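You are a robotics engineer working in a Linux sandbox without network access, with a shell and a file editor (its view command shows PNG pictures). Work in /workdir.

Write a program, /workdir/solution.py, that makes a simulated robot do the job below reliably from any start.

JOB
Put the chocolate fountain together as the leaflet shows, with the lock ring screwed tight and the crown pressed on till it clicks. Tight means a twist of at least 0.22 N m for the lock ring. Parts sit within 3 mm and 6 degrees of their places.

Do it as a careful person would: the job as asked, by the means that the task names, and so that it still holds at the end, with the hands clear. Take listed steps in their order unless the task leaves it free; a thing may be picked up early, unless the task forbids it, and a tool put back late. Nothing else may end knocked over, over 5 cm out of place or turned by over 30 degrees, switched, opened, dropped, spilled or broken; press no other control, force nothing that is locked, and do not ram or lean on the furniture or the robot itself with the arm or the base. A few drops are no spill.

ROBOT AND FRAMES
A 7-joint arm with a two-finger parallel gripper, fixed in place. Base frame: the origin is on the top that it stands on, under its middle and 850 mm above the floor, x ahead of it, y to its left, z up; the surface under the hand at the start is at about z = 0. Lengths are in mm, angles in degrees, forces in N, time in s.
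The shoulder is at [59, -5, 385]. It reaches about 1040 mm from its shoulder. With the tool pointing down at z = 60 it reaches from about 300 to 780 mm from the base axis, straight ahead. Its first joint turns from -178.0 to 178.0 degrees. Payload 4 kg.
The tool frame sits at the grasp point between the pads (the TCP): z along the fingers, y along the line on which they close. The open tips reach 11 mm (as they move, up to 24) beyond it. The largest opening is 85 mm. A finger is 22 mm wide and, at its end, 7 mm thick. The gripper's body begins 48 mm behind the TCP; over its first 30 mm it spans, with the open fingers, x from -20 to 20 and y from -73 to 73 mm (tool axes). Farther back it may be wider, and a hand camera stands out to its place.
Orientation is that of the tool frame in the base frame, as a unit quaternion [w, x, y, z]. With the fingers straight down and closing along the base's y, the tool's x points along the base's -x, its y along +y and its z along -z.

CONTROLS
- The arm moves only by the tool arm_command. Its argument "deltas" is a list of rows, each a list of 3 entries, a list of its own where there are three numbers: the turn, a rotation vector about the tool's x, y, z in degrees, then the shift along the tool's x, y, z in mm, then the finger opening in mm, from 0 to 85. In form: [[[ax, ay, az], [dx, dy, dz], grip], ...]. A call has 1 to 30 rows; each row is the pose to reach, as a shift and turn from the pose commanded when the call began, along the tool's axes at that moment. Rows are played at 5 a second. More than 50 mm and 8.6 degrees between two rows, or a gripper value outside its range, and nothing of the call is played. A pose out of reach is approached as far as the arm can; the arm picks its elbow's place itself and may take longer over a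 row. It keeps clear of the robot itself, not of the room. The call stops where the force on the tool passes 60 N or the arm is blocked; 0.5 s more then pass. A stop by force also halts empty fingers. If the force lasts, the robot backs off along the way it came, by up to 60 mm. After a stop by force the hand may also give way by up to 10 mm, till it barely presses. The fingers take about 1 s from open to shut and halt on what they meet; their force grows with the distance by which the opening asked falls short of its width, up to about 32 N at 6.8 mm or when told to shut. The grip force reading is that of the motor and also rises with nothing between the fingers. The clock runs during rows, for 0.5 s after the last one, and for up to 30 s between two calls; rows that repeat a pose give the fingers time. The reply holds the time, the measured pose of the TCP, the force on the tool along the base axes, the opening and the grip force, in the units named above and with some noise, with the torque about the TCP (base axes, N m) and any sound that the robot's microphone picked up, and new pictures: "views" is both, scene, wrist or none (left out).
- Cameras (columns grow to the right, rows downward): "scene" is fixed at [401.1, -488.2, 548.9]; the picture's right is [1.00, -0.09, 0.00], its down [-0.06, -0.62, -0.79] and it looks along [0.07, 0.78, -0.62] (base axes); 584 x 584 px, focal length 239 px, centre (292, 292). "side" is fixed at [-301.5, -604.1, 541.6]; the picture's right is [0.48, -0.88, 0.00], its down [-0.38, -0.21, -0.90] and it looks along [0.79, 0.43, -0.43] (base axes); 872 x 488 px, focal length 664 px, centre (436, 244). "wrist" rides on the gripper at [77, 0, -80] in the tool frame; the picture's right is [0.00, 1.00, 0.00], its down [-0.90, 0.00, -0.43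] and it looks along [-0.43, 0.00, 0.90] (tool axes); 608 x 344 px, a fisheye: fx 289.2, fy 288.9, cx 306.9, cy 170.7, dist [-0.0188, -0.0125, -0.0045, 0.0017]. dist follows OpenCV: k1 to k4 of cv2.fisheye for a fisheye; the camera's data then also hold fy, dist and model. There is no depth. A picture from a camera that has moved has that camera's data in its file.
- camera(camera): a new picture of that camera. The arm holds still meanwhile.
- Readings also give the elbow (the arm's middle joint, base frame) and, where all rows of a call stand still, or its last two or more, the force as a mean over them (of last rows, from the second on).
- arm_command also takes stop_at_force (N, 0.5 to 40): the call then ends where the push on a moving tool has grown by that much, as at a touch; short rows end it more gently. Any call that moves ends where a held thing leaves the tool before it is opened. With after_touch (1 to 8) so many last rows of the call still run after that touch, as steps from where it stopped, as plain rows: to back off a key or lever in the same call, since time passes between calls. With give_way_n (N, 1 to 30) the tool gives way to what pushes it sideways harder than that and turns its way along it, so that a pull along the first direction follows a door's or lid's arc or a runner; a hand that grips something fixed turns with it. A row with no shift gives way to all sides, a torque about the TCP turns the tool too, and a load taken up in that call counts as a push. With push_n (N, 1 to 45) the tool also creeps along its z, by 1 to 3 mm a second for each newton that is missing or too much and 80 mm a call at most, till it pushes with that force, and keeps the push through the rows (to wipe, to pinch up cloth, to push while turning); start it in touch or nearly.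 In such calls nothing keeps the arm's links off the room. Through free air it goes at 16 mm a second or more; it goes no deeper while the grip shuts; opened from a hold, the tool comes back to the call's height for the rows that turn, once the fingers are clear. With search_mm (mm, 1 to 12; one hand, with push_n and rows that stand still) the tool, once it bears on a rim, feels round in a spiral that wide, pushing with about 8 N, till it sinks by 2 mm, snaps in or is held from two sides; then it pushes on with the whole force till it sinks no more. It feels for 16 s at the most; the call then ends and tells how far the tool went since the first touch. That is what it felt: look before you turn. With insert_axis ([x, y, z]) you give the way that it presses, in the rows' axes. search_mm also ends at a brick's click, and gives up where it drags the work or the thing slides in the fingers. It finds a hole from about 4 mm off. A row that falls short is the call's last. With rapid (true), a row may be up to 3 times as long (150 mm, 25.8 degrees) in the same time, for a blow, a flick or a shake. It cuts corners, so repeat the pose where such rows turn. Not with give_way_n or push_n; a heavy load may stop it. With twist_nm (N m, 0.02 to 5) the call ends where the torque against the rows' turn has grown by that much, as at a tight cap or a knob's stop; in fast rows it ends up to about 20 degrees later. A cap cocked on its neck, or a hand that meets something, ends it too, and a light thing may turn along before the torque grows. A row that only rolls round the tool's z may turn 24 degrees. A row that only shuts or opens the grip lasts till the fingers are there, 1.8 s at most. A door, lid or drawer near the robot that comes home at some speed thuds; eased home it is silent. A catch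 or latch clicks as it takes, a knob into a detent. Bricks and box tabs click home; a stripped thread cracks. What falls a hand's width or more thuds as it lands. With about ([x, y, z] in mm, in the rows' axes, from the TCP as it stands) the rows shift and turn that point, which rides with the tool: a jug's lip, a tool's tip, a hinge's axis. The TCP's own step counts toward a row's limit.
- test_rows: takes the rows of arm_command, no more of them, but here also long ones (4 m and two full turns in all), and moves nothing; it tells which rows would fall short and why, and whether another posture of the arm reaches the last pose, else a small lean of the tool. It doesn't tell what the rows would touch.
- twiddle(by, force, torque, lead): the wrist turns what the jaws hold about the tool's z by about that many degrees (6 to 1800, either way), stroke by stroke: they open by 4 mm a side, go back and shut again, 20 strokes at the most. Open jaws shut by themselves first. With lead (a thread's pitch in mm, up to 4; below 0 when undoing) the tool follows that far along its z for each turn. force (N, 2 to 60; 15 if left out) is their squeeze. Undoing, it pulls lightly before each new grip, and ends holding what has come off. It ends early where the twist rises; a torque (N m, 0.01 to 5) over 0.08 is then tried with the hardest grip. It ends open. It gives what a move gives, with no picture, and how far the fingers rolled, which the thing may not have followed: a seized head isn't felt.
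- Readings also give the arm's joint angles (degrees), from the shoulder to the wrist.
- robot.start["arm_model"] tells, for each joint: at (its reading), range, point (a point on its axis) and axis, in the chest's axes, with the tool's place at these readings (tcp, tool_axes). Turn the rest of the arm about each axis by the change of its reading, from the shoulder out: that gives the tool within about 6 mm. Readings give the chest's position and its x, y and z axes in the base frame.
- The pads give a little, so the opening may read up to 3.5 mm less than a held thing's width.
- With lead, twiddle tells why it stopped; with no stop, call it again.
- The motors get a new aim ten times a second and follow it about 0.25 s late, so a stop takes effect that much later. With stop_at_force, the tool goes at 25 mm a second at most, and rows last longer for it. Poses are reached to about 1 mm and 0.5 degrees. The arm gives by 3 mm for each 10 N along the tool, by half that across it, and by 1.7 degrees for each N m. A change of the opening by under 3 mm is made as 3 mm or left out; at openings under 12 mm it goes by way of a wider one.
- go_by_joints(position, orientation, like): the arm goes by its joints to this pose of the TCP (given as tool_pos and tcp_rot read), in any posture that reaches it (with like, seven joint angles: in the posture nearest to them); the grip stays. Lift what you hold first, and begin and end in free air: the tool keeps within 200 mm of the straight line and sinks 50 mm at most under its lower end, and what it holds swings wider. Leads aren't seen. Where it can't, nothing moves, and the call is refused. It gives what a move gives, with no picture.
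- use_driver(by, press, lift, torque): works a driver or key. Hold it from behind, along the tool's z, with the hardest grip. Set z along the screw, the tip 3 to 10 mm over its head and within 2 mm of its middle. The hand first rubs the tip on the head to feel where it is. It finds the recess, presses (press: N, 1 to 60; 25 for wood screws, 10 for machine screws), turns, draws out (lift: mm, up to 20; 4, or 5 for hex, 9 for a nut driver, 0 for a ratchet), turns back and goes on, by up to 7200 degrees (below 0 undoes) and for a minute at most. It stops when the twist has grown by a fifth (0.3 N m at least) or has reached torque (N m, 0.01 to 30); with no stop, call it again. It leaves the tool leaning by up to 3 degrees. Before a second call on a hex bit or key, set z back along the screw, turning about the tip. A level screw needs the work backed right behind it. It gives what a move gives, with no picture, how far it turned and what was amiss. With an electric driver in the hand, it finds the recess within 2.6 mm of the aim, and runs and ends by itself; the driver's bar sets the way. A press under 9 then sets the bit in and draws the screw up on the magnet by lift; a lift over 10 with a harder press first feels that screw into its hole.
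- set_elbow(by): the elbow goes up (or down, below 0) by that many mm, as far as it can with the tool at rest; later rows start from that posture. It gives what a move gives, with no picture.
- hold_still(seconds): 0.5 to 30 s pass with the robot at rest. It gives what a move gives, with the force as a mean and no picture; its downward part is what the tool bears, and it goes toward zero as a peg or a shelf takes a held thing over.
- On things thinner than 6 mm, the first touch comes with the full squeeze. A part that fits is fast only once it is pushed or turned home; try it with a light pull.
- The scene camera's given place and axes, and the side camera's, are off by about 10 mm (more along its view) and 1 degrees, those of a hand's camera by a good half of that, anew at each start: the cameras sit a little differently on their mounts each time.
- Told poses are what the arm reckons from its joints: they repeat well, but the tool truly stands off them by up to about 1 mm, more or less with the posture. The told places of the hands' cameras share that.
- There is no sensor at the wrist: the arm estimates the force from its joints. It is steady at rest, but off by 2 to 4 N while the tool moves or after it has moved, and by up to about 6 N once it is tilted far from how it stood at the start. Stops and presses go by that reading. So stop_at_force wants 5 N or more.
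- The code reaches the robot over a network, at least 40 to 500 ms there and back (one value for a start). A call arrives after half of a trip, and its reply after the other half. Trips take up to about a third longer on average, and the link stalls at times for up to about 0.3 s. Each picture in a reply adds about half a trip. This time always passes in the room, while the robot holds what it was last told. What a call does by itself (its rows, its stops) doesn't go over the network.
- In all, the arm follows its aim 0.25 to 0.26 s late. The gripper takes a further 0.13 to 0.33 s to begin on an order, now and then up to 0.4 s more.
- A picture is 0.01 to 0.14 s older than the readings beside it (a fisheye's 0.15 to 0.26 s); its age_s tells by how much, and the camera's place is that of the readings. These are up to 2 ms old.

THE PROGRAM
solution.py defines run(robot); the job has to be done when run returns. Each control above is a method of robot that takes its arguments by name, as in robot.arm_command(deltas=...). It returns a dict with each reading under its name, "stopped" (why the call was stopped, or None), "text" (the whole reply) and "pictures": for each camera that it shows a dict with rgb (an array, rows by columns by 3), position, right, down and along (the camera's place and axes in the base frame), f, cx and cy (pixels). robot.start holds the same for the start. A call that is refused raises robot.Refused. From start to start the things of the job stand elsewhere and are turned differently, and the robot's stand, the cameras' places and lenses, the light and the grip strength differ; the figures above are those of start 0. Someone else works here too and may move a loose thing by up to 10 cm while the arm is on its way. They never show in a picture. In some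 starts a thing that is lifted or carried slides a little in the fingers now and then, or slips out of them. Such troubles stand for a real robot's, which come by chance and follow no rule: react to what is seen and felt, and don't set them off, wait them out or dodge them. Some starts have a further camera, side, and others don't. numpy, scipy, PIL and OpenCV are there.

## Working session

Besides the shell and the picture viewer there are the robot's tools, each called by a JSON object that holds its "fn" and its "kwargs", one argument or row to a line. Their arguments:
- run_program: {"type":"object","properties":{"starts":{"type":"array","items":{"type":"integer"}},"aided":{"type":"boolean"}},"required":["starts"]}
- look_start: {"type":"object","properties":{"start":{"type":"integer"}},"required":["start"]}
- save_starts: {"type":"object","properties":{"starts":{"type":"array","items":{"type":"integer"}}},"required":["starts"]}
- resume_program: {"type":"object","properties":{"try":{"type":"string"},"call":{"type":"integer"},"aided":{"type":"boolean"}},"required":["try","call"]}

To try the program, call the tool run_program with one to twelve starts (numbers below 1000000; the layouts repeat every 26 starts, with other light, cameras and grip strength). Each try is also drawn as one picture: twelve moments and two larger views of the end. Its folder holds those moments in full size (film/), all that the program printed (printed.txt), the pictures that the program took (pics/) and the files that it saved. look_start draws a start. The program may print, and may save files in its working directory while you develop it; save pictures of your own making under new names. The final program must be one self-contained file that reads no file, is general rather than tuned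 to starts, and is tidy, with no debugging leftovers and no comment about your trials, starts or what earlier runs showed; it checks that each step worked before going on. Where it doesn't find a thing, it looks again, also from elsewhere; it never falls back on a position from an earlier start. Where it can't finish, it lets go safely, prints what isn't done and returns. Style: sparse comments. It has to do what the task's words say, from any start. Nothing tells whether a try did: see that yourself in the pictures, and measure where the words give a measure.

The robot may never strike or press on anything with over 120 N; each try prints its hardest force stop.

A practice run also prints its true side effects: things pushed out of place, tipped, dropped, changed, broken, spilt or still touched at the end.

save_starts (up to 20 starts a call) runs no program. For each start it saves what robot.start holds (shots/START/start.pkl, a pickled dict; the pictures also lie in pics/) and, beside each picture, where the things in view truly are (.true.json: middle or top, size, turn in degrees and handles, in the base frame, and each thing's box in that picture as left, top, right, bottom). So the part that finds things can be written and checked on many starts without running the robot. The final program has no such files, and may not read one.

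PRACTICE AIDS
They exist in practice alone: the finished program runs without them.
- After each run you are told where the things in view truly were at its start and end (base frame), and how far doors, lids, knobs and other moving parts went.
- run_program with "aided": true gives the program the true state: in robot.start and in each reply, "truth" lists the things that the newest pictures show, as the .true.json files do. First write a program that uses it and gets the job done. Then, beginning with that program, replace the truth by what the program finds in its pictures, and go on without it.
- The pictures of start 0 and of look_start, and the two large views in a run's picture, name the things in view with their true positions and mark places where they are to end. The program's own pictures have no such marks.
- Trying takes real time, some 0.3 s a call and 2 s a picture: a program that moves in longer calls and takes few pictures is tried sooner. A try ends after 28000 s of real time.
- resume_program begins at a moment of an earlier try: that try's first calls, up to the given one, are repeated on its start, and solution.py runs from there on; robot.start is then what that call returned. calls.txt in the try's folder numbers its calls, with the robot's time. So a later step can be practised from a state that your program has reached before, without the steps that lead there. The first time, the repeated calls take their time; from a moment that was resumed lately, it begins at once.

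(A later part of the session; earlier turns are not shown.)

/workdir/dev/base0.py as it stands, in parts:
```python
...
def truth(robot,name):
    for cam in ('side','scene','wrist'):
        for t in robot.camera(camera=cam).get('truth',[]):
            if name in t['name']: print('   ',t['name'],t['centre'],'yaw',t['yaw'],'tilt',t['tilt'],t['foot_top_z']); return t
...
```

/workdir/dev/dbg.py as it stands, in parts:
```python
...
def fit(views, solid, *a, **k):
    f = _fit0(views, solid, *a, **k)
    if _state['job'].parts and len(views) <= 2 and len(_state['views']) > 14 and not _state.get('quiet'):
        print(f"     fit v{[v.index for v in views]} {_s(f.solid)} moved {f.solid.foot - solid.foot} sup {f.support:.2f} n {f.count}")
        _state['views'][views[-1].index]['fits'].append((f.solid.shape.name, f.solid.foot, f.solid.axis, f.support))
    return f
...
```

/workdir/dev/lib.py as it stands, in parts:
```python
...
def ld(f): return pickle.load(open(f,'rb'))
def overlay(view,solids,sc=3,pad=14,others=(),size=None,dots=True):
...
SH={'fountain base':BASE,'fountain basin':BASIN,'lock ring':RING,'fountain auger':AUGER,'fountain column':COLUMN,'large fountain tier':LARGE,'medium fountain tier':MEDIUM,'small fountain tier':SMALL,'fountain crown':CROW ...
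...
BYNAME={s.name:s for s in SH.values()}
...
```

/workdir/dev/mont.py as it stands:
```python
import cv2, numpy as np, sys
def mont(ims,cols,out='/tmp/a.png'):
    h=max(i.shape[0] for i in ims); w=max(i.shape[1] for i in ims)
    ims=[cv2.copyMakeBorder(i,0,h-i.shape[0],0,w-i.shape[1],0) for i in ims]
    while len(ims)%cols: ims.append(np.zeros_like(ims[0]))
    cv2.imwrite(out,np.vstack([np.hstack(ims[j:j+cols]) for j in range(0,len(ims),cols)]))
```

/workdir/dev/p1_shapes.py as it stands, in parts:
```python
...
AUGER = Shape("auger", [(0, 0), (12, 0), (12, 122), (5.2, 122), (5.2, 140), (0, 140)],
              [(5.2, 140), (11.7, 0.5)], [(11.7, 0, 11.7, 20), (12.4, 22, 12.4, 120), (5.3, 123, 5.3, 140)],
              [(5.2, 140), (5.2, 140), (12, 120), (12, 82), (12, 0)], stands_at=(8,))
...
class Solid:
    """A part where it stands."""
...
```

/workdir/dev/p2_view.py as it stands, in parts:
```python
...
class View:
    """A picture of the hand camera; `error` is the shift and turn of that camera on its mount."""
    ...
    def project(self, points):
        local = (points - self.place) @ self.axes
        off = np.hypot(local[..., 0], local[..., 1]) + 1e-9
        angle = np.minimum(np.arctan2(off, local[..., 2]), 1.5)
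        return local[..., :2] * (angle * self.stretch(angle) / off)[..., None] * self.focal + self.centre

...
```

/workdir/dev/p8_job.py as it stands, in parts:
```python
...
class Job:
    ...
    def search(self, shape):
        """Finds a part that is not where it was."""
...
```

View /workdir/runs/022_start7/film.png

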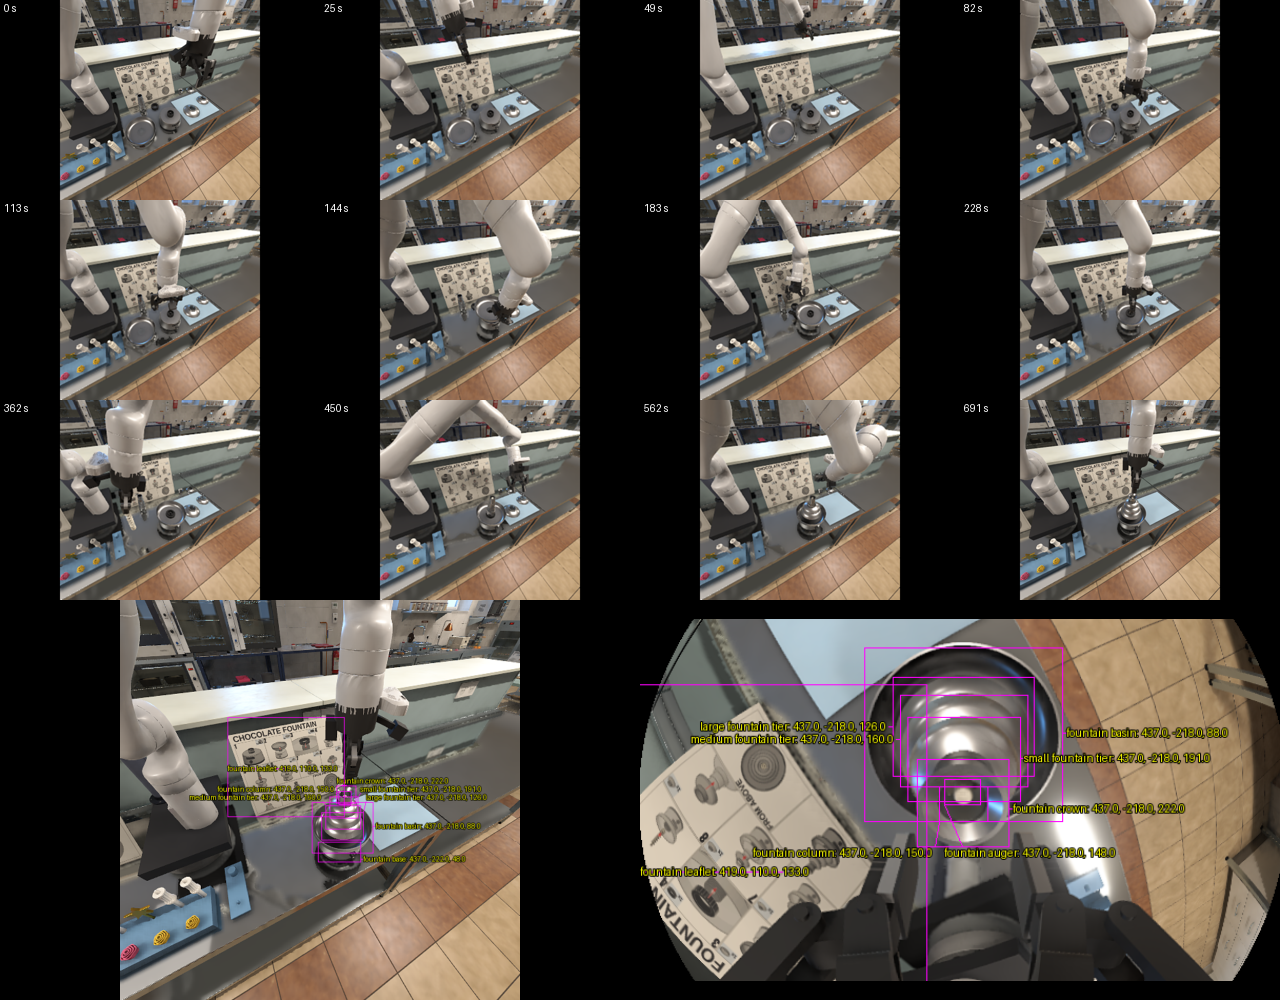

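```bash
cd /workdir/runs; for d in 022_start*; do echo == $d; sed -n '/> screw_ring/,/> take auger/p' $d/printed.txt | grep -A5 twidd | sed 's/the commanded.*//; s/ gap.*q3 [-0-9.]*//' | cut -c1-330; done; for d in 022_start0 022_start13; do sed -n '/> press_crown/,$p' $d/printed.txt | sed 's/the commanded.*//; s/ gap.*T\[[^]]*\] roll [-0-9.]*//' | cut -c1-200 | grep -v "^ *$"; done; grep -h -i "click\|sound\|thud\|hear" 022_start*/printed.txt | cut -c1-50,150-400
```

```text
== 022_start0
   #111 twidd 0 {'by': 1300, 'force': 15, 'torque': 0.3, 'lead': 3} t250.5 p[435.7, -211.5, 100.2] F[0.8, 0.2, 1.6]  T[0.11, 0.01, -0.1] roll 120.25 [('base', -3.0, 0.0), ('ring', -46.0, 74.0), ('rown', -83.0, 2.0)] fingers rolled: 930.0 | strokes: 6
   #112 twidd 0 {'by': 1300, 'force': 15, 'torque': 0.3, 'lead': 3} t277.9 p[435.9, -211.7, 99.8] F[0.3, -0.8, 0.4]  T[0.23, -0.18, -0.02] roll -162.62 [('base', -8.0, 0.0), ('ring', 151.0, 73.0), ('rown', -83.0, 2.0)] fingers rolled: 152.0 | strokes: 3 | stopped: the twist at the wrist rose to the torque asked for
   #113 arm_c 1  t279.8 p[435.9, -211.7, 99.9] F[0.1, -1.1, 0.6]  T[0.09, -0.38, -0.1] roll -162.62 [('base', -8.0, 0.0), ('ring', 151.0, 73.0), ('rown', -83.0, 2.0)] 
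   #114 arm_c 3 {'push_n': 15} t281.0 p[435.9, -211.7, 99.8] F[-3.7, 1.5, 17.1]  T[0.35, -0.06, 0.07] roll -162.62 [('base', -8.0, 0.0), ('ring', 151.0, 73.0), ('rown', -83.0, 2.0)] 
   #115 arm_c 28 {'push_n': 15, 'twist_nm': 0.5} t282.2 p[436.1, -211.6, 99.5] F[0.7, -0.7, 0.5]  T[0.19, -0.35, -0.34] roll -164.01 [('base', -8.0, 0.0), ('ring', 151.0, 73.0), ('rown', -83.0, 2.0)] stopped in row 4: the torque grew by the amount asked; 
   #116 arm_c 3  t283.4 p[436.1, -211.6, 99.5] F[1.3, -0.4, 1.8]  T[0.75, 0.03, -0.12] roll -163.90 [('base', -8.0, 0.0), ('ring', 151.0, 73.0), ('rown', -83.0, 2.0)] 
   #117 arm_c 1  t284.8 p[436.1, -211.7, 99.5] F[0.5, -0.3, 0.3]  T[0.15, -0.16, -0.01] roll -163.31 [('base', -8.0, 0.0), ('ring', 151.0, 73.0), ('rown', -83.0, 2.0)] 
== 022_start13
   #116 twidd 0 {'by': 1300, 'force': 15, 'torque': 0.3, 'lead': 3} t265.9 p[596.4, 199.7, 100.1] F[2.3, -0.6, 0.6]  T[0.12, 0.31, 0.24] roll -169.45 [('base', -178.0, 0.0), ('ring', 180.0, 74.0), ('rown', -171.0, 0.0)] fingers rolled: 910.0 | strokes: 6
   #117 twidd 0 {'by': 1300, 'force': 15, 'torque': 0.3, 'lead': 3} t292.9 p[595.7, 199.4, 99.2] F[1.4, -1.6, 2.6]  T[0.26, 0.19, 0.23] roll -106.01 [('base', 180.0, 0.0), ('ring', -1.0, 73.0), ('rown', -171.0, 0.0)] fingers rolled: 143.0 | strokes: 3 | stopped: the twist at the wrist rose to the torque asked for
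   #118 arm_c 1  t294.8 p[595.7, 199.4, 99.3] F[2.5, -1.4, 3.4]  T[0.3, 0.77, 0.32] roll -106.01 [('base', 180.0, 0.0), ('ring', -1.0, 73.0), ('rown', -171.0, 0.0)] 
   #119 arm_c 3 {'push_n': 15} t296.0 p[595.8, 199.4, 99.2] F[-2.7, -3.1, 15.1]  T[0.21, 0.59, 0.29] roll -106.01 [('base', 180.0, 0.0), ('ring', -1.0, 73.0), ('rown', -171.0, 0.0)] 
   #120 arm_c 28 {'push_n': 15, 'twist_nm': 0.5} t297.2 p[595.8, 199.7, 99.1] F[2.0, -1.3, 3.4]  T[0.38, 0.65, 0.18] roll -106.67 [('base', 180.0, 0.0), ('ring', -1.0, 73.0), ('rown', -171.0, 0.0)] stopped in row 3: the torque grew by the amount asked; 
   #121 arm_c 3  t298.4 p[595.8, 199.7, 99.0] F[2.0, -1.3, 3.3]  T[0.41, 0.72, 0.36] roll -106.58 [('base', 180.0, 0.0), ('ring', -1.0, 73.0), ('rown', -171.0, 0.0)] 
   #122 arm_c 1  t299.6 p[595.8, 199.7, 99.0] F[0.8, -1.8, 2.5]  T[0.24, 0.07, 0.27] roll -106.58 [('base', 180.0, 0.0), ('ring', -1.0, 73.0), ('rown', -171.0, 0.0)] 
== 022_start2
   #113 twidd 0 {'by': 1300, 'force': 15, 'torque': 0.3, 'lead': 3} t263.3 p[618.0, 18.8, 100.5] F[-0.8, -0.3, -0.4]  T[-0.06, 0.05, -0.23] roll 161.94 [('base', -177.0, 0.0), ('ring', -15.0, 74.0), ('rown', 88.0, 2.0)] fingers rolled: 920.0 | strokes: 6
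   #114 twidd 0 {'by': 1300, 'force': 15, 'torque': 0.3, 'lead': 3} t290.8 p[617.6, 18.5, 100.5] F[-1.0, 0.0, -1.2]  T[-0.12, -0.1, -0.17] roll -131.48 [('base', -178.0, 0.0), ('ring', -180.0, 73.0), ('rown', 88.0, 2.0)] fingers rolled: 144.0 | strokes: 3 | stopped: the twist at the wrist rose to the torque asked for
   #115 arm_c 1  t292.9 p[617.6, 18.5, 100.6] F[1.0, 1.0, 0.0]  T[0.18, 0.68, -0.19] roll -131.69 [('base', -178.0, 0.0), ('ring', -180.0, 73.0), ('rown', 88.0, 2.0)] 
   #116 arm_c 3 {'push_n': 15} t294.1 p[617.6, 18.5, 100.4] F[-5.9, 1.3, 15.9]  T[-0.45, -0.03, -0.26] roll -131.69 [('base', -178.0, 0.0), ('ring', -179.0, 73.0), ('rown', 88.0, 2.0)] 
   #117 arm_c 28 {'push_n': 15, 'twist_nm': 0.5} t297.3 p[618.0, 19.1, 99.7] F[-1.2, 1.1, 0.7]  T[-0.15, 0.1, 0.15] roll -136.82 [('base', -178.0, 0.0), ('ring', 178.0, 73.0), ('rown', 88.0, 2.0)] stopped in row 7: the torque grew by the amount asked; 
   #118 arm_c 3  t298.5 p[618.0, 19.1, 99.7] F[-0.3, 1.0, 0.9]  T[0.13, 0.44, 0.11] roll -136.82 [('base', -178.0, 0.0), ('ring', 178.0, 73.0), ('rown', 88.0, 2.0)] 
   #119 arm_c 1  t299.7 p[618.0, 19.1, 99.7] F[-1.0, 0.8, -0.1]  T[-0.24, -0.06, -0.09] roll -136.82 [('base', -178.0, 0.0), ('ring', 178.0, 73.0), ('rown', 88.0, 2.0)] 
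== 022_start7
   #116 twidd 0 {'by': 1300, 'force': 15, 'torque': 0.3, 'lead': 3} t297.7 p[437.0, -217.9, 100.7] F[1.1, -0.8, -0.4]  T[-0.16, 0.12, -0.04] roll 119.33 [('base', 5.0, 0.0), ('ring', 62.0, 74.0), ('rown', 10.0, 0.0)] fingers rolled: 930.0 | strokes: 6
   #117 twidd 0 {'by': 1300, 'force': 15, 'torque': 0.3, 'lead': 3} t325.4 p[437.0, -217.5, 99.0] F[2.1, 0.0, -0.3]  T[-0.05, 0.12, -0.1] roll -158.68 [('base', 3.0, 0.0), ('ring', -94.0, 73.0), ('rown', 10.0, 0.0)] fingers rolled: 143.0 | strokes: 3 | stopped: the twist at the wrist rose to the torque asked for
   #118 arm_c 1  t327.8 p[437.0, -217.5, 99.2] F[2.8, -0.1, 1.6]  T[0.69, 0.57, -0.06] roll -158.80 [('base', 3.0, 0.0), ('ring', -94.0, 73.0), ('rown', 10.0, 0.0)] 
   #119 arm_c 3 {'push_n': 15} t329.3 p[437.0, -217.5, 98.9] F[-1.5, 2.6, 17.3]  T[0.35, 0.47, -0.19] roll -159.02 [('base', 3.0, 0.0), ('ring', -94.0, 73.0), ('rown', 10.0, 0.0)] 
   #120 arm_c 28 {'push_n': 15, 'twist_nm': 0.5} t330.9 p[437.1, -217.4, 98.8] F[2.3, -2.3, 0.0]  T[0.85, 0.46, -0.08] roll -160.41 [('base', 3.0, 0.0), ('ring', -95.0, 73.0), ('rown', 10.0, 0.0)] stopped in row 4: the torque grew by the amount asked; 
   #121 arm_c 3  t332.4 p[437.1, -217.4, 98.6] F[2.9, -2.4, -0.6]  T[0.88, 0.47, -0.13] roll -160.55 [('base', 3.0, 0.0), ('ring', -95.0, 73.0), ('rown', 10.0, 0.0)] 
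   #122 arm_c 1  t333.8 p[437.1, -217.4, 98.6] F[1.4, -0.8, -0.4]  T[-0.11, 0.11, 0.03] roll -159.96 [('base', 3.0, 0.0), ('ring', -95.0, 73.0), ('rown', 10.0, 0.0)] 
> press_crown 
   #306 go_by 0  t596.2 p[436.5, -211.6, 281.0] F[-0.9, 0.1, 0.0] [('base', -8.0, 0.0), ('ring', 151.0, 73.0), ('rown', -105.0, 213.0)] 
   #307 arm_c 1  t597.9 p[436.7, -211.8, 281.9] F[-0.9, 0.5, -0.3] [('base', -8.0, 0.0), ('ring', 151.0, 73.0), ('rown', -105.0, 213.0)] 
   #308 arm_c 1  t598.6 p[436.8, -211.8, 261.3] F[-0.2, -0.9, 2.7] [('base', -8.0, 0.0), ('ring', 151.0, 73.0), ('rown', -105.0, 213.0)] 
   #309 arm_c 10 {'stop_at_force': 6} t601.5 p[436.7, -211.7, 256.0] F[0.1, -0.1, 4.3] [('base', -8.0, 0.0), ('ring', 151.0, 73.0), ('rown', -105.0, 213.0)] stopped in row 10: the force on the tool ch
   #310 arm_c 1  t602.3 p[436.8, -211.8, 255.9] F[0.0, -0.3, 5.7] [('base', -8.0, 0.0), ('ring', 151.0, 73.0), ('rown', -105.0, 213.0)] 
   #311 arm_c 1  t603.1 p[436.7, -211.8, 255.8] F[0.3, 0.1, 9.4] [('base', -8.0, 0.0), ('ring', 151.0, 73.0), ('rown', -105.0, 213.0)] 
   #312 arm_c 1  t603.9 p[437.1, -211.9, 255.8] F[-0.7, 0.4, 11.7] [('base', -8.0, 0.0), ('ring', 151.0, 73.0), ('rown', -105.0, 213.0)] 
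   #313 arm_c 1  t604.6 p[437.1, -212.0, 255.6] F[-1.1, 1.0, 14.8] [('base', -8.0, 0.0), ('ring', 151.0, 73.0), ('rown', -105.0, 213.0)] 
   #314 arm_c 1  t605.4 p[437.2, -211.7, 255.5] F[-1.4, 0.4, 16.7] [('base', -8.0, 0.0), ('ring', 151.0, 73.0), ('rown', -105.0, 213.0)] 
   #315 arm_c 1  t606.2 p[437.5, -211.9, 254.6] F[-1.3, 0.4, 18.2] [('base', -8.0, 0.0), ('ring', 151.0, 73.0), ('rown', -105.0, 212.0)] heard: snap
   #316 arm_c 1  t607.0 p[437.9, -212.2, 254.6] F[-1.5, 0.8, 20.1] [('base', -8.0, 0.0), ('ring', 151.0, 73.0), ('rown', -105.0, 212.0)] 
   #317 arm_c 1  t607.8 p[437.8, -212.3, 254.5] F[-1.5, 1.2, 23.7] [('base', -8.0, 0.0), ('ring', 151.0, 73.0), ('rown', -105.0, 212.0)] 
   #318 arm_c 1  t609.5 p[437.4, -212.5, 251.4] F[-3.0, -0.5, 21.4] [('base', -8.0, 0.0), ('ring', 151.0, 73.0), ('rown', -105.0, 212.0)] 
   #319 arm_c 1  t611.1 p[437.9, -212.7, 251.4] F[-1.0, -0.1, 21.0] [('base', -8.0, 0.0), ('ring', 151.0, 73.0), ('rown', -105.0, 212.0)] 
   #320 arm_c 1  t611.9 p[438.7, -213.0, 254.9] F[-4.4, -0.4, 30.0] [('base', -8.0, 0.0), ('ring', 151.0, 73.0), ('rown', -104.0, 212.0)] 
   #321 arm_c 1  t612.7 p[438.9, -213.2, 254.9] F[-4.5, 0.1, 32.4] [('base', -8.0, 0.0), ('ring', 151.0, 73.0), ('rown', -104.0, 212.0)] 
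   #322 arm_c 3  t613.8 p[437.4, -211.8, 288.7] F[0.9, 0.1, 0.3] [('base', -8.0, 0.0), ('ring', 151.0, 73.0), ('rown', -104.0, 212.0)] stopped in row 3: the held thing left the tool; 
   #323 arm_c 1 {'views': 'wrist'} t614.5 p[437.4, -211.8, 288.4] F[0.3, 0.0, 0.3] [('base', -8.0, 0.0), ('ring', 151.0, 73.0), ('rown', -104.0, 212.0)] 
     together v52 base [ 436.  -211.4   -0.8] moved [ 0.2  0.  -1.4] sup 0.58
     fit v[52] crown foot [ 436.5 -211.3  212.1] tilt [ 0.1 -0.2] moved [-0.4  0.2  0.9] sup 0.59 n 217
cpu 33 views 53
> press_crown 
   #331 go_by 0  t684.1 p[596.5, 199.7, 281.1] F[-1.0, -1.3, 0.2] [('base', 180.0, 0.0), ('ring', -1.0, 73.0), ('rown', 110.0, 213.0)] 
   #332 arm_c 1  t685.7 p[597.0, 199.8, 281.7] F[-0.3, -0.8, 0.1] [('base', 180.0, 0.0), ('ring', -1.0, 73.0), ('rown', 110.0, 213.0)] 
   #333 arm_c 1  t686.5 p[596.4, 199.6, 262.3] F[0.0, -0.2, 1.1] [('base', 180.0, 0.0), ('ring', -1.0, 73.0), ('rown', 110.0, 213.0)] 
   #334 arm_c 9 {'stop_at_force': 6} t689.0 p[596.8, 198.9, 255.8] F[-1.4, -0.5, 5.4] [('base', 180.0, 0.0), ('ring', -1.0, 73.0), ('rown', 110.0, 213.0)] 
   #335 arm_c 1  t689.8 p[597.3, 199.1, 256.0] F[-2.1, -0.8, 8.4] [('base', 180.0, 0.0), ('ring', -1.0, 73.0), ('rown', 110.0, 213.0)] 
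   #336 arm_c 1  t690.6 p[597.2, 199.0, 255.9] F[-2.1, -0.8, 9.7] [('base', 180.0, 0.0), ('ring', -1.0, 73.0), ('rown', 110.0, 213.0)] 
   #337 arm_c 1  t691.4 p[597.5, 199.1, 255.9] F[-2.5, -0.9, 12.3] [('base', 180.0, 0.0), ('ring', -1.0, 73.0), ('rown', 110.0, 213.0)] 
   #338 arm_c 1  t692.2 p[598.1, 199.4, 255.9] F[-2.9, -1.0, 13.5] [('base', 180.0, 0.0), ('ring', -1.0, 73.0), ('rown', 110.0, 213.0)] 
   #339 arm_c 1  t693.0 p[598.2, 199.4, 255.8] F[-2.7, -0.3, 16.0] [('base', 180.0, 0.0), ('ring', -1.0, 73.0), ('rown', 110.0, 213.0)] 
   #340 arm_c 1  t693.8 p[598.4, 199.6, 255.8] F[-3.0, -0.7, 17.3] [('base', 180.0, 0.0), ('ring', -1.0, 73.0), ('rown', 110.0, 213.0)] 
   #341 arm_c 1  t695.1 p[597.9, 198.7, 253.6] F[-1.3, -1.4, 16.1] [('base', 180.0, 0.0), ('ring', -1.0, 73.0), ('rown', 110.0, 212.0)] heard: snap
   #342 arm_c 1  t696.6 p[598.2, 199.1, 254.1] F[-0.4, -1.5, 18.3] [('base', 180.0, 0.0), ('ring', -1.0, 73.0), ('rown', 110.0, 212.0)] 
   #343 arm_c 1  t697.4 p[598.4, 199.6, 254.8] F[-1.6, -1.2, 22.7] [('base', 180.0, 0.0), ('ring', -1.0, 73.0), ('rown', 110.0, 212.0)] 
   #344 arm_c 1  t698.2 p[598.8, 199.7, 254.8] F[-2.0, -1.3, 24.3] [('base', 180.0, 0.0), ('ring', -1.0, 73.0), ('rown', 110.0, 212.0)] 
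   #345 arm_c 1  t699.0 p[598.9, 199.8, 254.8] F[-2.0, -2.2, 26.9] [('base', 180.0, 0.0), ('ring', -1.0, 73.0), ('rown', 110.0, 212.0)] 
   #346 arm_c 1  t699.8 p[599.8, 200.0, 254.7] F[-2.5, -3.0, 28.5] [('base', 180.0, 0.0), ('ring', -1.0, 73.0), ('rown', 110.0, 212.0)] 
   #347 arm_c 3  t701.0 p[597.3, 198.6, 293.1] F[0.9, -0.6, -0.3] [('base', 180.0, 0.0), ('ring', -1.0, 73.0), ('rown', 110.0, 212.0)] stopped in row 3: the held thing left the tool; 
   #348 arm_c 1 {'views': 'wrist'} t701.9 p[597.4, 198.8, 293.1] F[0.9, -0.3, 0.2] [('base', 180.0, 0.0), ('ring', -1.0, 73.0), ('rown', 110.0, 212.0)] 
     together v55 base [597.  199.1  -0.4] moved [ 0.2  0.  -0.8] sup 0.66
     fit v[55] crown foot [596.9 199.3 212.9] tilt [ 0.1 -0. ] moved [-0.3 -0.2  0.6] sup 0.77 n 220
cpu 34 views 56
   #315 arm_c 1  t606.2 p[437.5, -211.9, 254.6] F[151.0, 73.0), ('rown', -105.0, 212.0)] heard: snap
   #341 arm_c 1  t695.1 p[597.9, 198.7, 253.6] F[-.0, 73.0), ('rown', 110.0, 212.0)] heard: snap
   #315 arm_c 1  t603.0 p[620.4, 19.1, 255.0] F[-4.0, 73.0), ('rown', 168.0, 212.0)] heard: snap
   #313 arm_c 1  t687.3 p[438.9, -219.7, 255.2] F[-94.0, 73.0), ('rown', -11.0, 212.0)] heard: snap
```

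```bash
cd /workdir/runs; cat > /tmp/slides.py <<'E'
import sys,re,numpy as np
for d in sys.argv[1:]:
    print('==',d); last=None; name=''
    for l in open(d+'/printed.txt'):
        if l.startswith('> take'): name=l[7:].strip(); last=None; first=None
        m=re.search(r'#(\d+) (\w+).* t([\d.]+) p(\[.*?\]).*gap ([\d.]+).* H\[(.*?)\] tilt (\d+)',l)
        if m:
            h=np.array(m[6].split(),float)
            if last is not None and (np.linalg.norm(h-last[0])>2.2 or abs(int(m[7])-last[1])>3): print('  ',name,'#'+m[1],m[2],'t',m[3],'p',m[4],'gap',m[5],'moved',(h-last[0]).round(1),'tilt',last[1],'->',m[7])
            last=h,int(m[7])
E
python3 /tmp/slides.py 022_start*; sed -n '/> put_on auger/,/> take column/p' 022_start13/printed.txt | sed 's/the commanded.*//' | cut -c1-210 | tail -52; grep -h snap 022_start*/printed.txt | cut -c1-100;  grep -h -A4 -B1 snap 022_start0/printed.txt | cut -c1-100
```

```text
== 022_start0
   auger #148 arm_c t 329.8 p [435.7, -212.4, 227.4] gap 36.7 moved [-1.4  0.3 -1.8] tilt 1 -> 0
== 022_start13
   auger #171 arm_c t 400.9 p [589.7, 209.3, 222.7] gap 36.9 moved [ 2.3 -0.2  0.4] tilt 1 -> 0
== 022_start2
== 022_start7
     held v27 auger foot [595.9 199.5 108.9] tilt [ 0. -0.] moved [-0.1 -0.1 -0.1] sup 0.85 n 31
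     together v27 base [596.3 199.7   1.3] moved [0.1 0.1 0.6] sup 0.58
   #146 arm_c 1  t336.1 p[590.9, 206.2, 250.0] F[-0.6, -0.4, 1.8] gap 10.8 q3 2.7 H[-60.   -0.8  49.1] tilt 1 
> lower auger
   #147 arm_c 1 {'stop_at_force': 6} t336.9 p[590.6, 206.0, 246.7] F[-0.5, 0.4, 2.5] gap 10.8 q3 2.8 H[-59.3  -0.6  49.7] tilt 1 
   #148 arm_c 4 {'stop_at_force': 6} t338.3 p[590.7, 206.3, 240.1] F[0.4, -0.1, 2.6] gap 10.8 q3 2.9 H[-59.6  -0.3  50. ] tilt 1 
   #149 arm_c 6 {'stop_at_force': 6} t340.1 p[590.0, 206.6, 233.4] F[-0.2, -0.4, 1.7] gap 10.8 q3 3.0 H[-60.2  -0.5  49.6] tilt 1 
   #150 arm_c 6 {'stop_at_force': 6} t341.9 p[590.4, 206.7, 225.0] F[-1.2, -1.1, 7.0] gap 10.8 q3 3.1 H[-59.7  -0.9  49.7] tilt 1 
   #151 arm_c 15 {'stop_at_force': 6} t343.8 p[590.5, 207.4, 225.0] F[-1.4, -0.8, 4.3] gap 10.8 q3 3.4 H[-59.6  -0.2  49.9] tilt 1 stopped in row 5: the force on the tool changed by as much as was asked; 
   #152 arm_c 1 {'views': 'wrist'} t345.3 p[590.0, 207.4, 225.1] F[-1.1, 0.0, 5.8] gap 10.8 q3 3.3 H[-59.7   0.   49.9] tilt 1 
     truth [('fountain auger', [596.0, 199.0, 148.0], 1, [78.0, 218.0])]
     held v28 auger foot [595.7 200.8  89. ] tilt [0.  0.4] moved [-0.4  0.3  4. ] sup 0.82 n 31
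   #153 arm_c 2 {'search_mm': 3, 'push_n': 8} t362.5 p[588.8, 208.8, 223.8] F[1.6, -3.0, 9.9] gap 10.8 q3 5.4 H[-58.9  -0.1  48.9] tilt 0 T[0.29, -0.24, 0.27] roll -54.79 [('base', 180.0, 0.0), ('ring', -1.0, 7
   #154 arm_c 3 {'stop_at_force': 6} t363.9 p[588.7, 209.0, 223.8] F[1.5, -3.8, 2.2] gap 10.8 q3 5.6 H[-58.9   0.2  49. ] tilt 1 stopped in row 3: the force on the tool changed by as much as was asked; 
   #155 arm_c 1 {'views': 'wrist'} t364.7 p[588.3, 209.2, 223.9] F[2.3, -3.1, 2.2] gap 10.8 q3 5.5 H[-59.1  -0.6  48.8] tilt 1 
     truth [('fountain auger', [595.0, 201.0, 148.0], 1, [78.0, 218.0])]
     held v29 auger foot [595.4 199.6  92. ] tilt [-0.1  1.3] moved [ 0.5 -1.9  4.1] sup 0.70 n 29
   #156 arm_c 2 {'search_mm': 3, 'push_n': 8} t382.0 p[586.7, 209.8, 224.4] F[0.7, -2.6, 10.8] gap 10.8 q3 7.3 H[-58.9  -0.6  50. ] tilt 2 T[0.24, -0.34, 0.23] roll -56.51 [('base', 180.0, 0.0), ('ring', -1.0, 
   #157 arm_c 6 {'stop_at_force': 6} t383.3 p[586.2, 209.6, 224.4] F[3.0, -2.0, 3.1] gap 10.4 q3 7.6 H[-58.9  -0.7  50. ] tilt 2 stopped in row 4: the force on the tool changed by as much as was asked; 
   #158 arm_c 1 {'views': 'wrist'} t384.1 p[586.3, 209.5, 224.2] F[3.1, -1.9, 2.9] gap 10.4 q3 7.6 H[-58.8  -0.6  49.8] tilt 2 
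     truth [('fountain auger', [594.0, 201.0, 148.0], 2, [78.0, 219.0])]
     held v30 auger foot [595.6 198.4  84.4] tilt [-0.9  1.3] moved [ 1.3 -2.4 -7.9] sup 0.75 n 29
   lower = (False, np.float64(5.1))
   #159 arm_c 3  t385.4 p[584.8, 209.3, 251.9] F[-0.7, -1.9, 2.2] gap 10.4 q3 7.3 H[-58.4  -1.2  49.7] tilt 1 
   #160 arm_c 1 {'views': 'wrist'} t386.2 p[584.9, 209.3, 251.8] F[-1.2, -1.8, 2.1] gap 10.4 q3 7.4 H[-58.5  -1.   49.5] tilt 2 
     truth [('fountain auger', [592.0, 201.0, 176.0], 2, [105.0, 246.0])]
     held v31 auger foot [593.2 199.  103.7] tilt [-0.8  1.1] moved [ 0.7  1.1 -8.2] sup 0.74 n 31
     together v31 base [596.  200.    1.6] moved [-0.3  0.3  0.3] sup 0.62
   #161 arm_c 1  t387.2 p[590.6, 208.1, 258.3] F[-0.4, -1.9, 0.4] gap 10.4 q3 6.8 H[-58.4  -0.3  49.9] tilt 0 
   #162 arm_c 1 {'views': 'wrist'} t388.0 p[590.6, 207.6, 258.1] F[-0.4, -1.6, 0.5] gap 10.4 q3 6.9 H[-58.5  -0.8  49.4] tilt 0 
     truth [('fountain auger', [596.0, 201.0, 182.0], 0, [112.0, 252.0])]
     held v32 auger foot [596.6 200.2 105.7] tilt [ 0.3 -0.5] moved [ 0.4 -0.5 -4. ] sup 0.76 n 35
     together v32 base [596.1 199.9   1.7] moved [ 0.1 -0.1  0.1] sup 0.63
   #163 arm_c 1  t388.9 p[589.4, 208.3, 262.1] F[-0.1, -0.9, -0.2] gap 10.4 q3 7.0 H[-58.6  -0.7  49.4] tilt 0 
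   #164 arm_c 1 {'views': 'wrist'} t389.8 p[589.4, 208.2, 261.8] F[0.0, -1.1, 0.0] gap 10.4 q3 7.0 H[-58.4  -0.7  49.2] tilt 0 
     truth [('fountain auger', [595.0, 201.0, 186.0], 0, [116.0, 256.0])]
     held v33 auger foot [596.  200.1 109.4] tilt [ 0.1 -0.3] moved [-0.1  0.5 -0.1] sup 0.84 n 32
     together v33 base [596.2 199.9   1.7] moved [0.2 0.1 0. ] sup 0.56
   #165 arm_c 1  t390.7 p[589.4, 208.2, 261.9] F[-0.1, -0.9, 0.0] gap 10.4 q3 7.0 H[-58.5  -0.8  49.2] tilt 0 
> lower auger
   #166 arm_c 1 {'stop_at_force': 6} t391.5 p[590.0, 208.6, 258.9] F[-0.2, -1.7, 0.9] gap 10.4 q3 7.1 H[-59.   -0.9  50.2] tilt 0 
   #167 arm_c 3 {'stop_at_force': 6} t392.7 p[590.0, 209.2, 252.8] F[-1.0, -2.3, 1.5] gap 10.4 q3 7.3 H[-58.3  -0.6  49.5] tilt 1 
   #168 arm_c 6 {'stop_at_force': 6} t394.5 p[590.0, 209.1, 245.9] F[1.0, -2.2, 2.7] gap 10.4 q3 7.4 H[-58.4  -0.7  49.5] tilt 1 
   #169 arm_c 6 {'stop_at_force': 6} t396.3 p[589.9, 209.0, 235.3] F[0.7, -2.2, 2.0] gap 10.4 q3 7.5 H[-58.7  -0.8  49.7] tilt 1 
   #170 arm_c 13 {'stop_at_force': 6} t399.5 p[589.8, 209.1, 224.4] F[0.6, -1.4, 5.5] gap 10.4 q3 7.7 H[-58.7  -0.9  49.9] tilt 1 
   lower = (True, np.float64(-7.6))
   #171 arm_c 1  t400.9 p[589.7, 209.3, 222.7] F[0.5, -1.0, 2.8] gap 36.9 q3 7.7 H[-56.4  -1.1  50.3] tilt 0 
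   #172 arm_c 2  t402.1 p[589.4, 208.6, 262.8] F[0.1, -1.2, 3.6] gap 36.9 q3 7.8  
   #173 arm_c 1 {'views': 'wrist'} t402.9 p[589.6, 208.6, 263.2] F[0.0, -1.1, 3.5] gap 36.9 q3 7.8  
     together v34 base [596.1 199.6   1.6] moved [-0.2 -0.3 -0.1] sup 0.61
     fit v[34] auger foot [597.  198.3  78.9] tilt [-0.5  0.7] moved [ 1.  -1.3 -0.7] sup 0.76 n 64
> take column
   #315 arm_c 1  t606.2 p[437.5, -211.9, 254.6] F[-1.3, 0.4, 18.2] gap 38.4 q3 -0.6  T[0.43, -0.02, 
   #341 arm_c 1  t695.1 p[597.9, 198.7, 253.6] F[-1.3, -1.4, 16.1] gap 41.2 q3 0.1  T[-0.2, 0.19, 0.
   #315 arm_c 1  t603.0 p[620.4, 19.1, 255.0] F[-4.9, 1.2, 25.7] gap 38.8 q3 -0.4  T[-0.39, 0.3, 0.0
   #313 arm_c 1  t687.3 p[438.9, -219.7, 255.2] F[-0.8, 1.1, 29.2] gap 36.6 q3 -0.6  T[-0.08, 0.59, 
   #314 arm_c 1  t605.4 p[437.2, -211.7, 255.5] F[-1.4, 0.4, 16.7] gap 38.4 q3 -0.5  T[0.3, -0.12, 0
   #315 arm_c 1  t606.2 p[437.5, -211.9, 254.6] F[-1.3, 0.4, 18.2] gap 38.4 q3 -0.6  T[0.43, -0.02, 
   #316 arm_c 1  t607.0 p[437.9, -212.2, 254.6] F[-1.5, 0.8, 20.1] gap 38.9 q3 -0.6  T[0.39, -0.02, 
   #317 arm_c 1  t607.8 p[437.8, -212.3, 254.5] F[-1.5, 1.2, 23.7] gap 38.9 q3 -0.6  T[0.42, 0.02, 0
   #318 arm_c 1  t609.5 p[437.4, -212.5, 251.4] F[-3.0, -0.5, 21.4] gap 50.9 q3 -0.6  T[0.4, -0.12, 
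   #319 arm_c 1  t611.1 p[437.9, -212.7, 251.4] F[-1.0, -0.1, 21.0] gap 51.1 q3 -0.7  T[0.5, 0.08, -
```

```bash
cd /workdir/runs; for d in 022_start*; do echo $d; sed -n '/> press_crown/,$p' $d/printed.txt | grep "#" | sed -E 's/ arm_c//; s/q3.*\)\] //' | cut -c1-110 | tail -15; done; grep -i -n "pad\|finger" ../dev/base0.py | head
```

```text
022_start0
   #309 10 {'stop_at_force': 6} t601.5 p[436.7, -211.7, 256.0] F[0.1, -0.1, 4.3] gap 37.7 stopped in row 10: t
   #310 1  t602.3 p[436.8, -211.8, 255.9] F[0.0, -0.3, 5.7] gap 37.7 
   #311 1  t603.1 p[436.7, -211.8, 255.8] F[0.3, 0.1, 9.4] gap 37.7 
   #312 1  t603.9 p[437.1, -211.9, 255.8] F[-0.7, 0.4, 11.7] gap 37.9 
   #313 1  t604.6 p[437.1, -212.0, 255.6] F[-1.1, 1.0, 14.8] gap 37.9 
   #314 1  t605.4 p[437.2, -211.7, 255.5] F[-1.4, 0.4, 16.7] gap 38.4 
   #315 1  t606.2 p[437.5, -211.9, 254.6] F[-1.3, 0.4, 18.2] gap 38.4 heard: snap
   #316 1  t607.0 p[437.9, -212.2, 254.6] F[-1.5, 0.8, 20.1] gap 38.9 
   #317 1  t607.8 p[437.8, -212.3, 254.5] F[-1.5, 1.2, 23.7] gap 38.9 
   #318 1  t609.5 p[437.4, -212.5, 251.4] F[-3.0, -0.5, 21.4] gap 50.9 
   #319 1  t611.1 p[437.9, -212.7, 251.4] F[-1.0, -0.1, 21.0] gap 51.1 
   #320 1  t611.9 p[438.7, -213.0, 254.9] F[-4.4, -0.4, 30.0] gap 37.2 
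   #321 1  t612.7 p[438.9, -213.2, 254.9] F[-4.5, 0.1, 32.4] gap 37.2 
   #322 3  t613.8 p[437.4, -211.8, 288.7] F[0.9, 0.1, 0.3] gap 38.4 stopped in row 3: the held thing left the 
   #323 1 {'views': 'wrist'} t614.5 p[437.4, -211.8, 288.4] F[0.3, 0.0, 0.3] gap 38.4 
022_start13
   #334 9 {'stop_at_force': 6} t689.0 p[596.8, 198.9, 255.8] F[-1.4, -0.5, 5.4] gap 38.4 
   #335 1  t689.8 p[597.3, 199.1, 256.0] F[-2.1, -0.8, 8.4] gap 38.4 
   #336 1  t690.6 p[597.2, 199.0, 255.9] F[-2.1, -0.8, 9.7] gap 38.4 
   #337 1  t691.4 p[597.5, 199.1, 255.9] F[-2.5, -0.9, 12.3] gap 38.8 
   #338 1  t692.2 p[598.1, 199.4, 255.9] F[-2.9, -1.0, 13.5] gap 38.8 
   #339 1  t693.0 p[598.2, 199.4, 255.8] F[-2.7, -0.3, 16.0] gap 38.8 
   #340 1  t693.8 p[598.4, 199.6, 255.8] F[-3.0, -0.7, 17.3] gap 39.1 
   #341 1  t695.1 p[597.9, 198.7, 253.6] F[-1.3, -1.4, 16.1] gap 41.2 heard: snap
   #342 1  t696.6 p[598.2, 199.1, 254.1] F[-0.4, -1.5, 18.3] gap 38.8 
   #343 1  t697.4 p[598.4, 199.6, 254.8] F[-1.6, -1.2, 22.7] gap 36.5 
   #344 1  t698.2 p[598.8, 199.7, 254.8] F[-2.0, -1.3, 24.3] gap 36.5 
   #345 1  t699.0 p[598.9, 199.8, 254.8] F[-2.0, -2.2, 26.9] gap 36.9 
   #346 1  t699.8 p[599.8, 200.0, 254.7] F[-2.5, -3.0, 28.5] gap 36.9 
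   #347 3  t701.0 p[597.3, 198.6, 293.1] F[0.9, -0.6, -0.3] gap 38.0 stopped in row 3: the held thing left the
   #348 1 {'views': 'wrist'} t701.9 p[597.4, 198.8, 293.1] F[0.9, -0.3, 0.2] gap 38.0 
022_start2
   #305 9 {'stop_at_force': 6} t595.2 p[618.2, 19.0, 256.1] F[-1.7, 0.9, 5.6] gap 37.9 
   #306 1  t596.0 p[618.1, 19.1, 256.0] F[-1.0, 0.5, 7.1] gap 37.9 
   #307 1  t596.8 p[618.3, 19.2, 256.0] F[-1.5, 0.4, 10.0] gap 37.9 
   #308 1  t597.6 p[618.5, 19.2, 255.9] F[-2.1, 0.5, 11.5] gap 37.9 
   #309 1  t598.4 p[619.2, 19.3, 255.9] F[-3.0, 0.1, 15.2] gap 38.4 
   #310 1  t599.1 p[618.9, 19.0, 255.9] F[-2.8, 0.7, 16.3] gap 38.4 
   #311 1  t599.9 p[619.6, 19.0, 255.9] F[-3.3, 1.1, 19.1] gap 38.4 
   #312 1  t600.7 p[619.8, 19.2, 255.9] F[-2.7, 1.0, 21.3] gap 38.4 
   #313 1  t601.5 p[620.3, 19.0, 255.8] F[-4.1, 0.6, 24.1] gap 38.8 
   #314 1  t602.3 p[620.4, 19.4, 255.5] F[-5.4, 1.2, 25.6] gap 38.8 
   #315 1  t603.0 p[620.4, 19.1, 255.0] F[-4.9, 1.2, 25.7] gap 38.8 heard: snap
   #316 1  t603.8 p[620.5, 19.4, 255.0] F[-5.6, 0.7, 27.8] gap 38.8 
   #317 1  t604.6 p[621.1, 18.9, 255.1] F[-6.1, 1.1, 30.9] gap 39.2 
   #318 3  t605.8 p[618.4, 19.2, 294.3] F[-0.1, -0.9, -0.4] gap 37.9 
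   #319 1 {'views': 'wrist'} t606.6 p[618.2, 19.2, 294.3] F[0.0, -0.7, 0.3] gap 37.9 
022_start7
   #302 10 {'stop_at_force': 6} t675.0 p[437.6, -218.7, 256.1] F[1.7, 0.1, 0.5] gap 38.5 stopped in row 10: th
   #303 1  t676.0 p[437.7, -218.8, 256.0] F[1.9, 0.1, 2.2] gap 38.5 
   #304 1  t677.1 p[437.5, -218.7, 256.0] F[2.4, -0.1, 5.9] gap 38.9 
   #305 1  t678.2 p[438.0, -218.9, 256.0] F[1.0, 0.9, 7.8] gap 38.9 
   #306 1  t679.2 p[438.0, -218.9, 255.9] F[0.8, 1.0, 11.5] gap 38.9 
   #307 1  t680.3 p[438.1, -218.9, 255.9] F[0.2, 1.2, 13.3] gap 38.9 
   #308 1  t681.4 p[438.3, -219.1, 255.8] F[-0.1, 1.1, 16.8] gap 38.9 
   #309 1  t683.2 p[438.5, -219.6, 256.2] F[-0.7, 0.6, 19.7] gap 36.6 
   #310 1  t684.2 p[438.4, -219.9, 256.2] F[-0.9, 0.9, 23.0] gap 36.6 
   #311 1  t685.3 p[438.6, -220.2, 256.2] F[-1.0, 1.1, 24.8] gap 36.6 
   #312 1  t686.3 p[439.3, -220.6, 255.7] F[-0.1, 0.9, 28.6] gap 36.6 
   #313 1  t687.3 p[438.9, -219.7, 255.2] F[-0.8, 1.1, 29.2] gap 36.6 heard: snap
   #314 1  t688.4 p[440.0, -220.5, 255.4] F[-0.9, 1.6, 32.4] gap 36.6 
   #315 3  t689.7 p[436.8, -218.8, 293.7] F[0.2, 1.3, -0.9] gap 39.2 stopped in row 3: the held thing left the
   #316 1 {'views': 'wrist'} t690.8 p[436.8, -218.8, 293.6] F[0.2, 1.1, -0.8] gap 38.9 
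14:    """fingers down, leaning by tilt toward heading yaw; camera on the side opposite to the heading"""
20:        s.r=robot; s.last=robot.start; s.sync(); s.grip=min(85,s.last['finger_gap']); s.n=0
89:    extra=[l for l in r['text'].split('\n') if l.split(':')[0] not in ('time','tool_pos','tcp_rot','contact_force','torque','finger_gap','grip_force','joint angles','elbow','chest position','chest axes')]
90:    print(tag,'t',r['time'],'p',r['tool_pos'],'F',r['contact_force'],'T',r['torque'],'gap',r['finger_gap'],r['grip_force'],' | '.join(e for e in extra if 'joints allow' not in e)[:260])
```

```bash
cd /workdir; cat >> dev/lib.py <<'E'
def views_of(d):
    V=ld(d+'/views.pkl'); out=[]
    for i,x in enumerate(V):
        v=View(x['reading'],x['error']); v.x=x; v.index=i
        v.stack=[Solid(BYNAME[n],f,a) for n,f,a in x['stack']]
        v.truth={SH[t['name']]:t for t in x['reading'].get('truth',[]) if t['name'] in SH}
        v.before=Solid(BYNAME[x['held'][0]],*x['held'][1:]) if 'held' in x else None
        out.append(v)
    return out
E
cat > /tmp/t.py <<'E'
exec(open('/workdir/dev/lib.py').read())
ims=[]
for d,i in (('022_start0',26),('022_start7',26),('022_start2',25),('022_start13',26)):
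    v=views_of('runs/'+d)[i]
    t=v.truth[AUGER]; print(t['centre'],t['foot_top_z'],v.before.foot)
    F=fit([v],v.before,4,0.3,1.5,v.stack); print(F.solid.foot,F.support)
    ims+= [overlay(v,[F.solid],size=400,pad=25,dots=False),overlay(v,[F.solid],size=400,pad=25)]
mont(ims,4)
E
python3 /tmp/t.py
```

```text
[436.0, -211.0, 178.0] [108.0, 248.0] [ 435.7  -211.54  107.63]
[ 435.05 -210.86  107.62] 0.7495658355636703
[437.0, -219.0, 179.0] [109.0, 249.0] [ 436.79 -217.97  108.48]
[ 436.63 -218.71  108.46] 0.7923062172832966
[618.0, 20.0, 179.0] [109.0, 249.0] [617.71  19.24 107.92]
[618.34  19.67 107.92] 0.8114802763256387
[596.0, 200.0, 180.0] [110.0, 250.0] [596.68 199.65 108.96]
[596.36 200.   108.97] 0.7416190844527367
```

View /tmp/a.png

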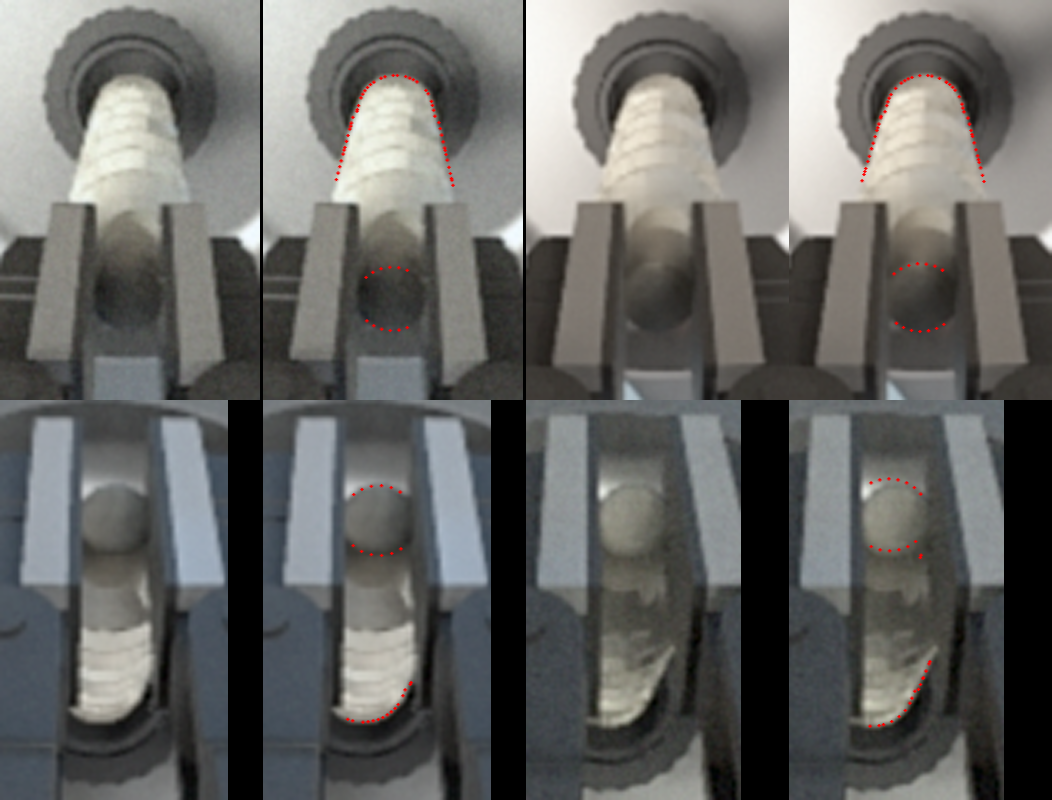

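```bash
cd /workdir; cat > /tmp/t.py <<'E'
exec(open('/workdir/dev/lib.py').read())
ims=[]
def crop(v,p,r,sc):
    u=v.project(np.array(p,float)); x,y=u.round().astype(int)
    im=cv2.copyMakeBorder(v.rgb,r,r,r,r,0)[y:y+2*r,x:x+2*r,::-1]
    im=(255*(im/255.)**0.5).astype(np.uint8)
    return cv2.resize(im,None,fx=sc,fy=sc,interpolation=cv2.INTER_CUBIC)
V=views_of('runs/022_start0')
for i in (12,13,20,23): ims.append(crop(V[i],(436,-212,85),45,4))
V2=views_of('runs/022_start13')
for i in (12,13): ims.append(crop(V2[i],(596,200,85),45,4))
for i in (30,31): ims.append(crop(V[i],(100,-263,15),45,4))
mont(ims,4)
E
python3 /tmp/t.py
```

```text
(no output)
```

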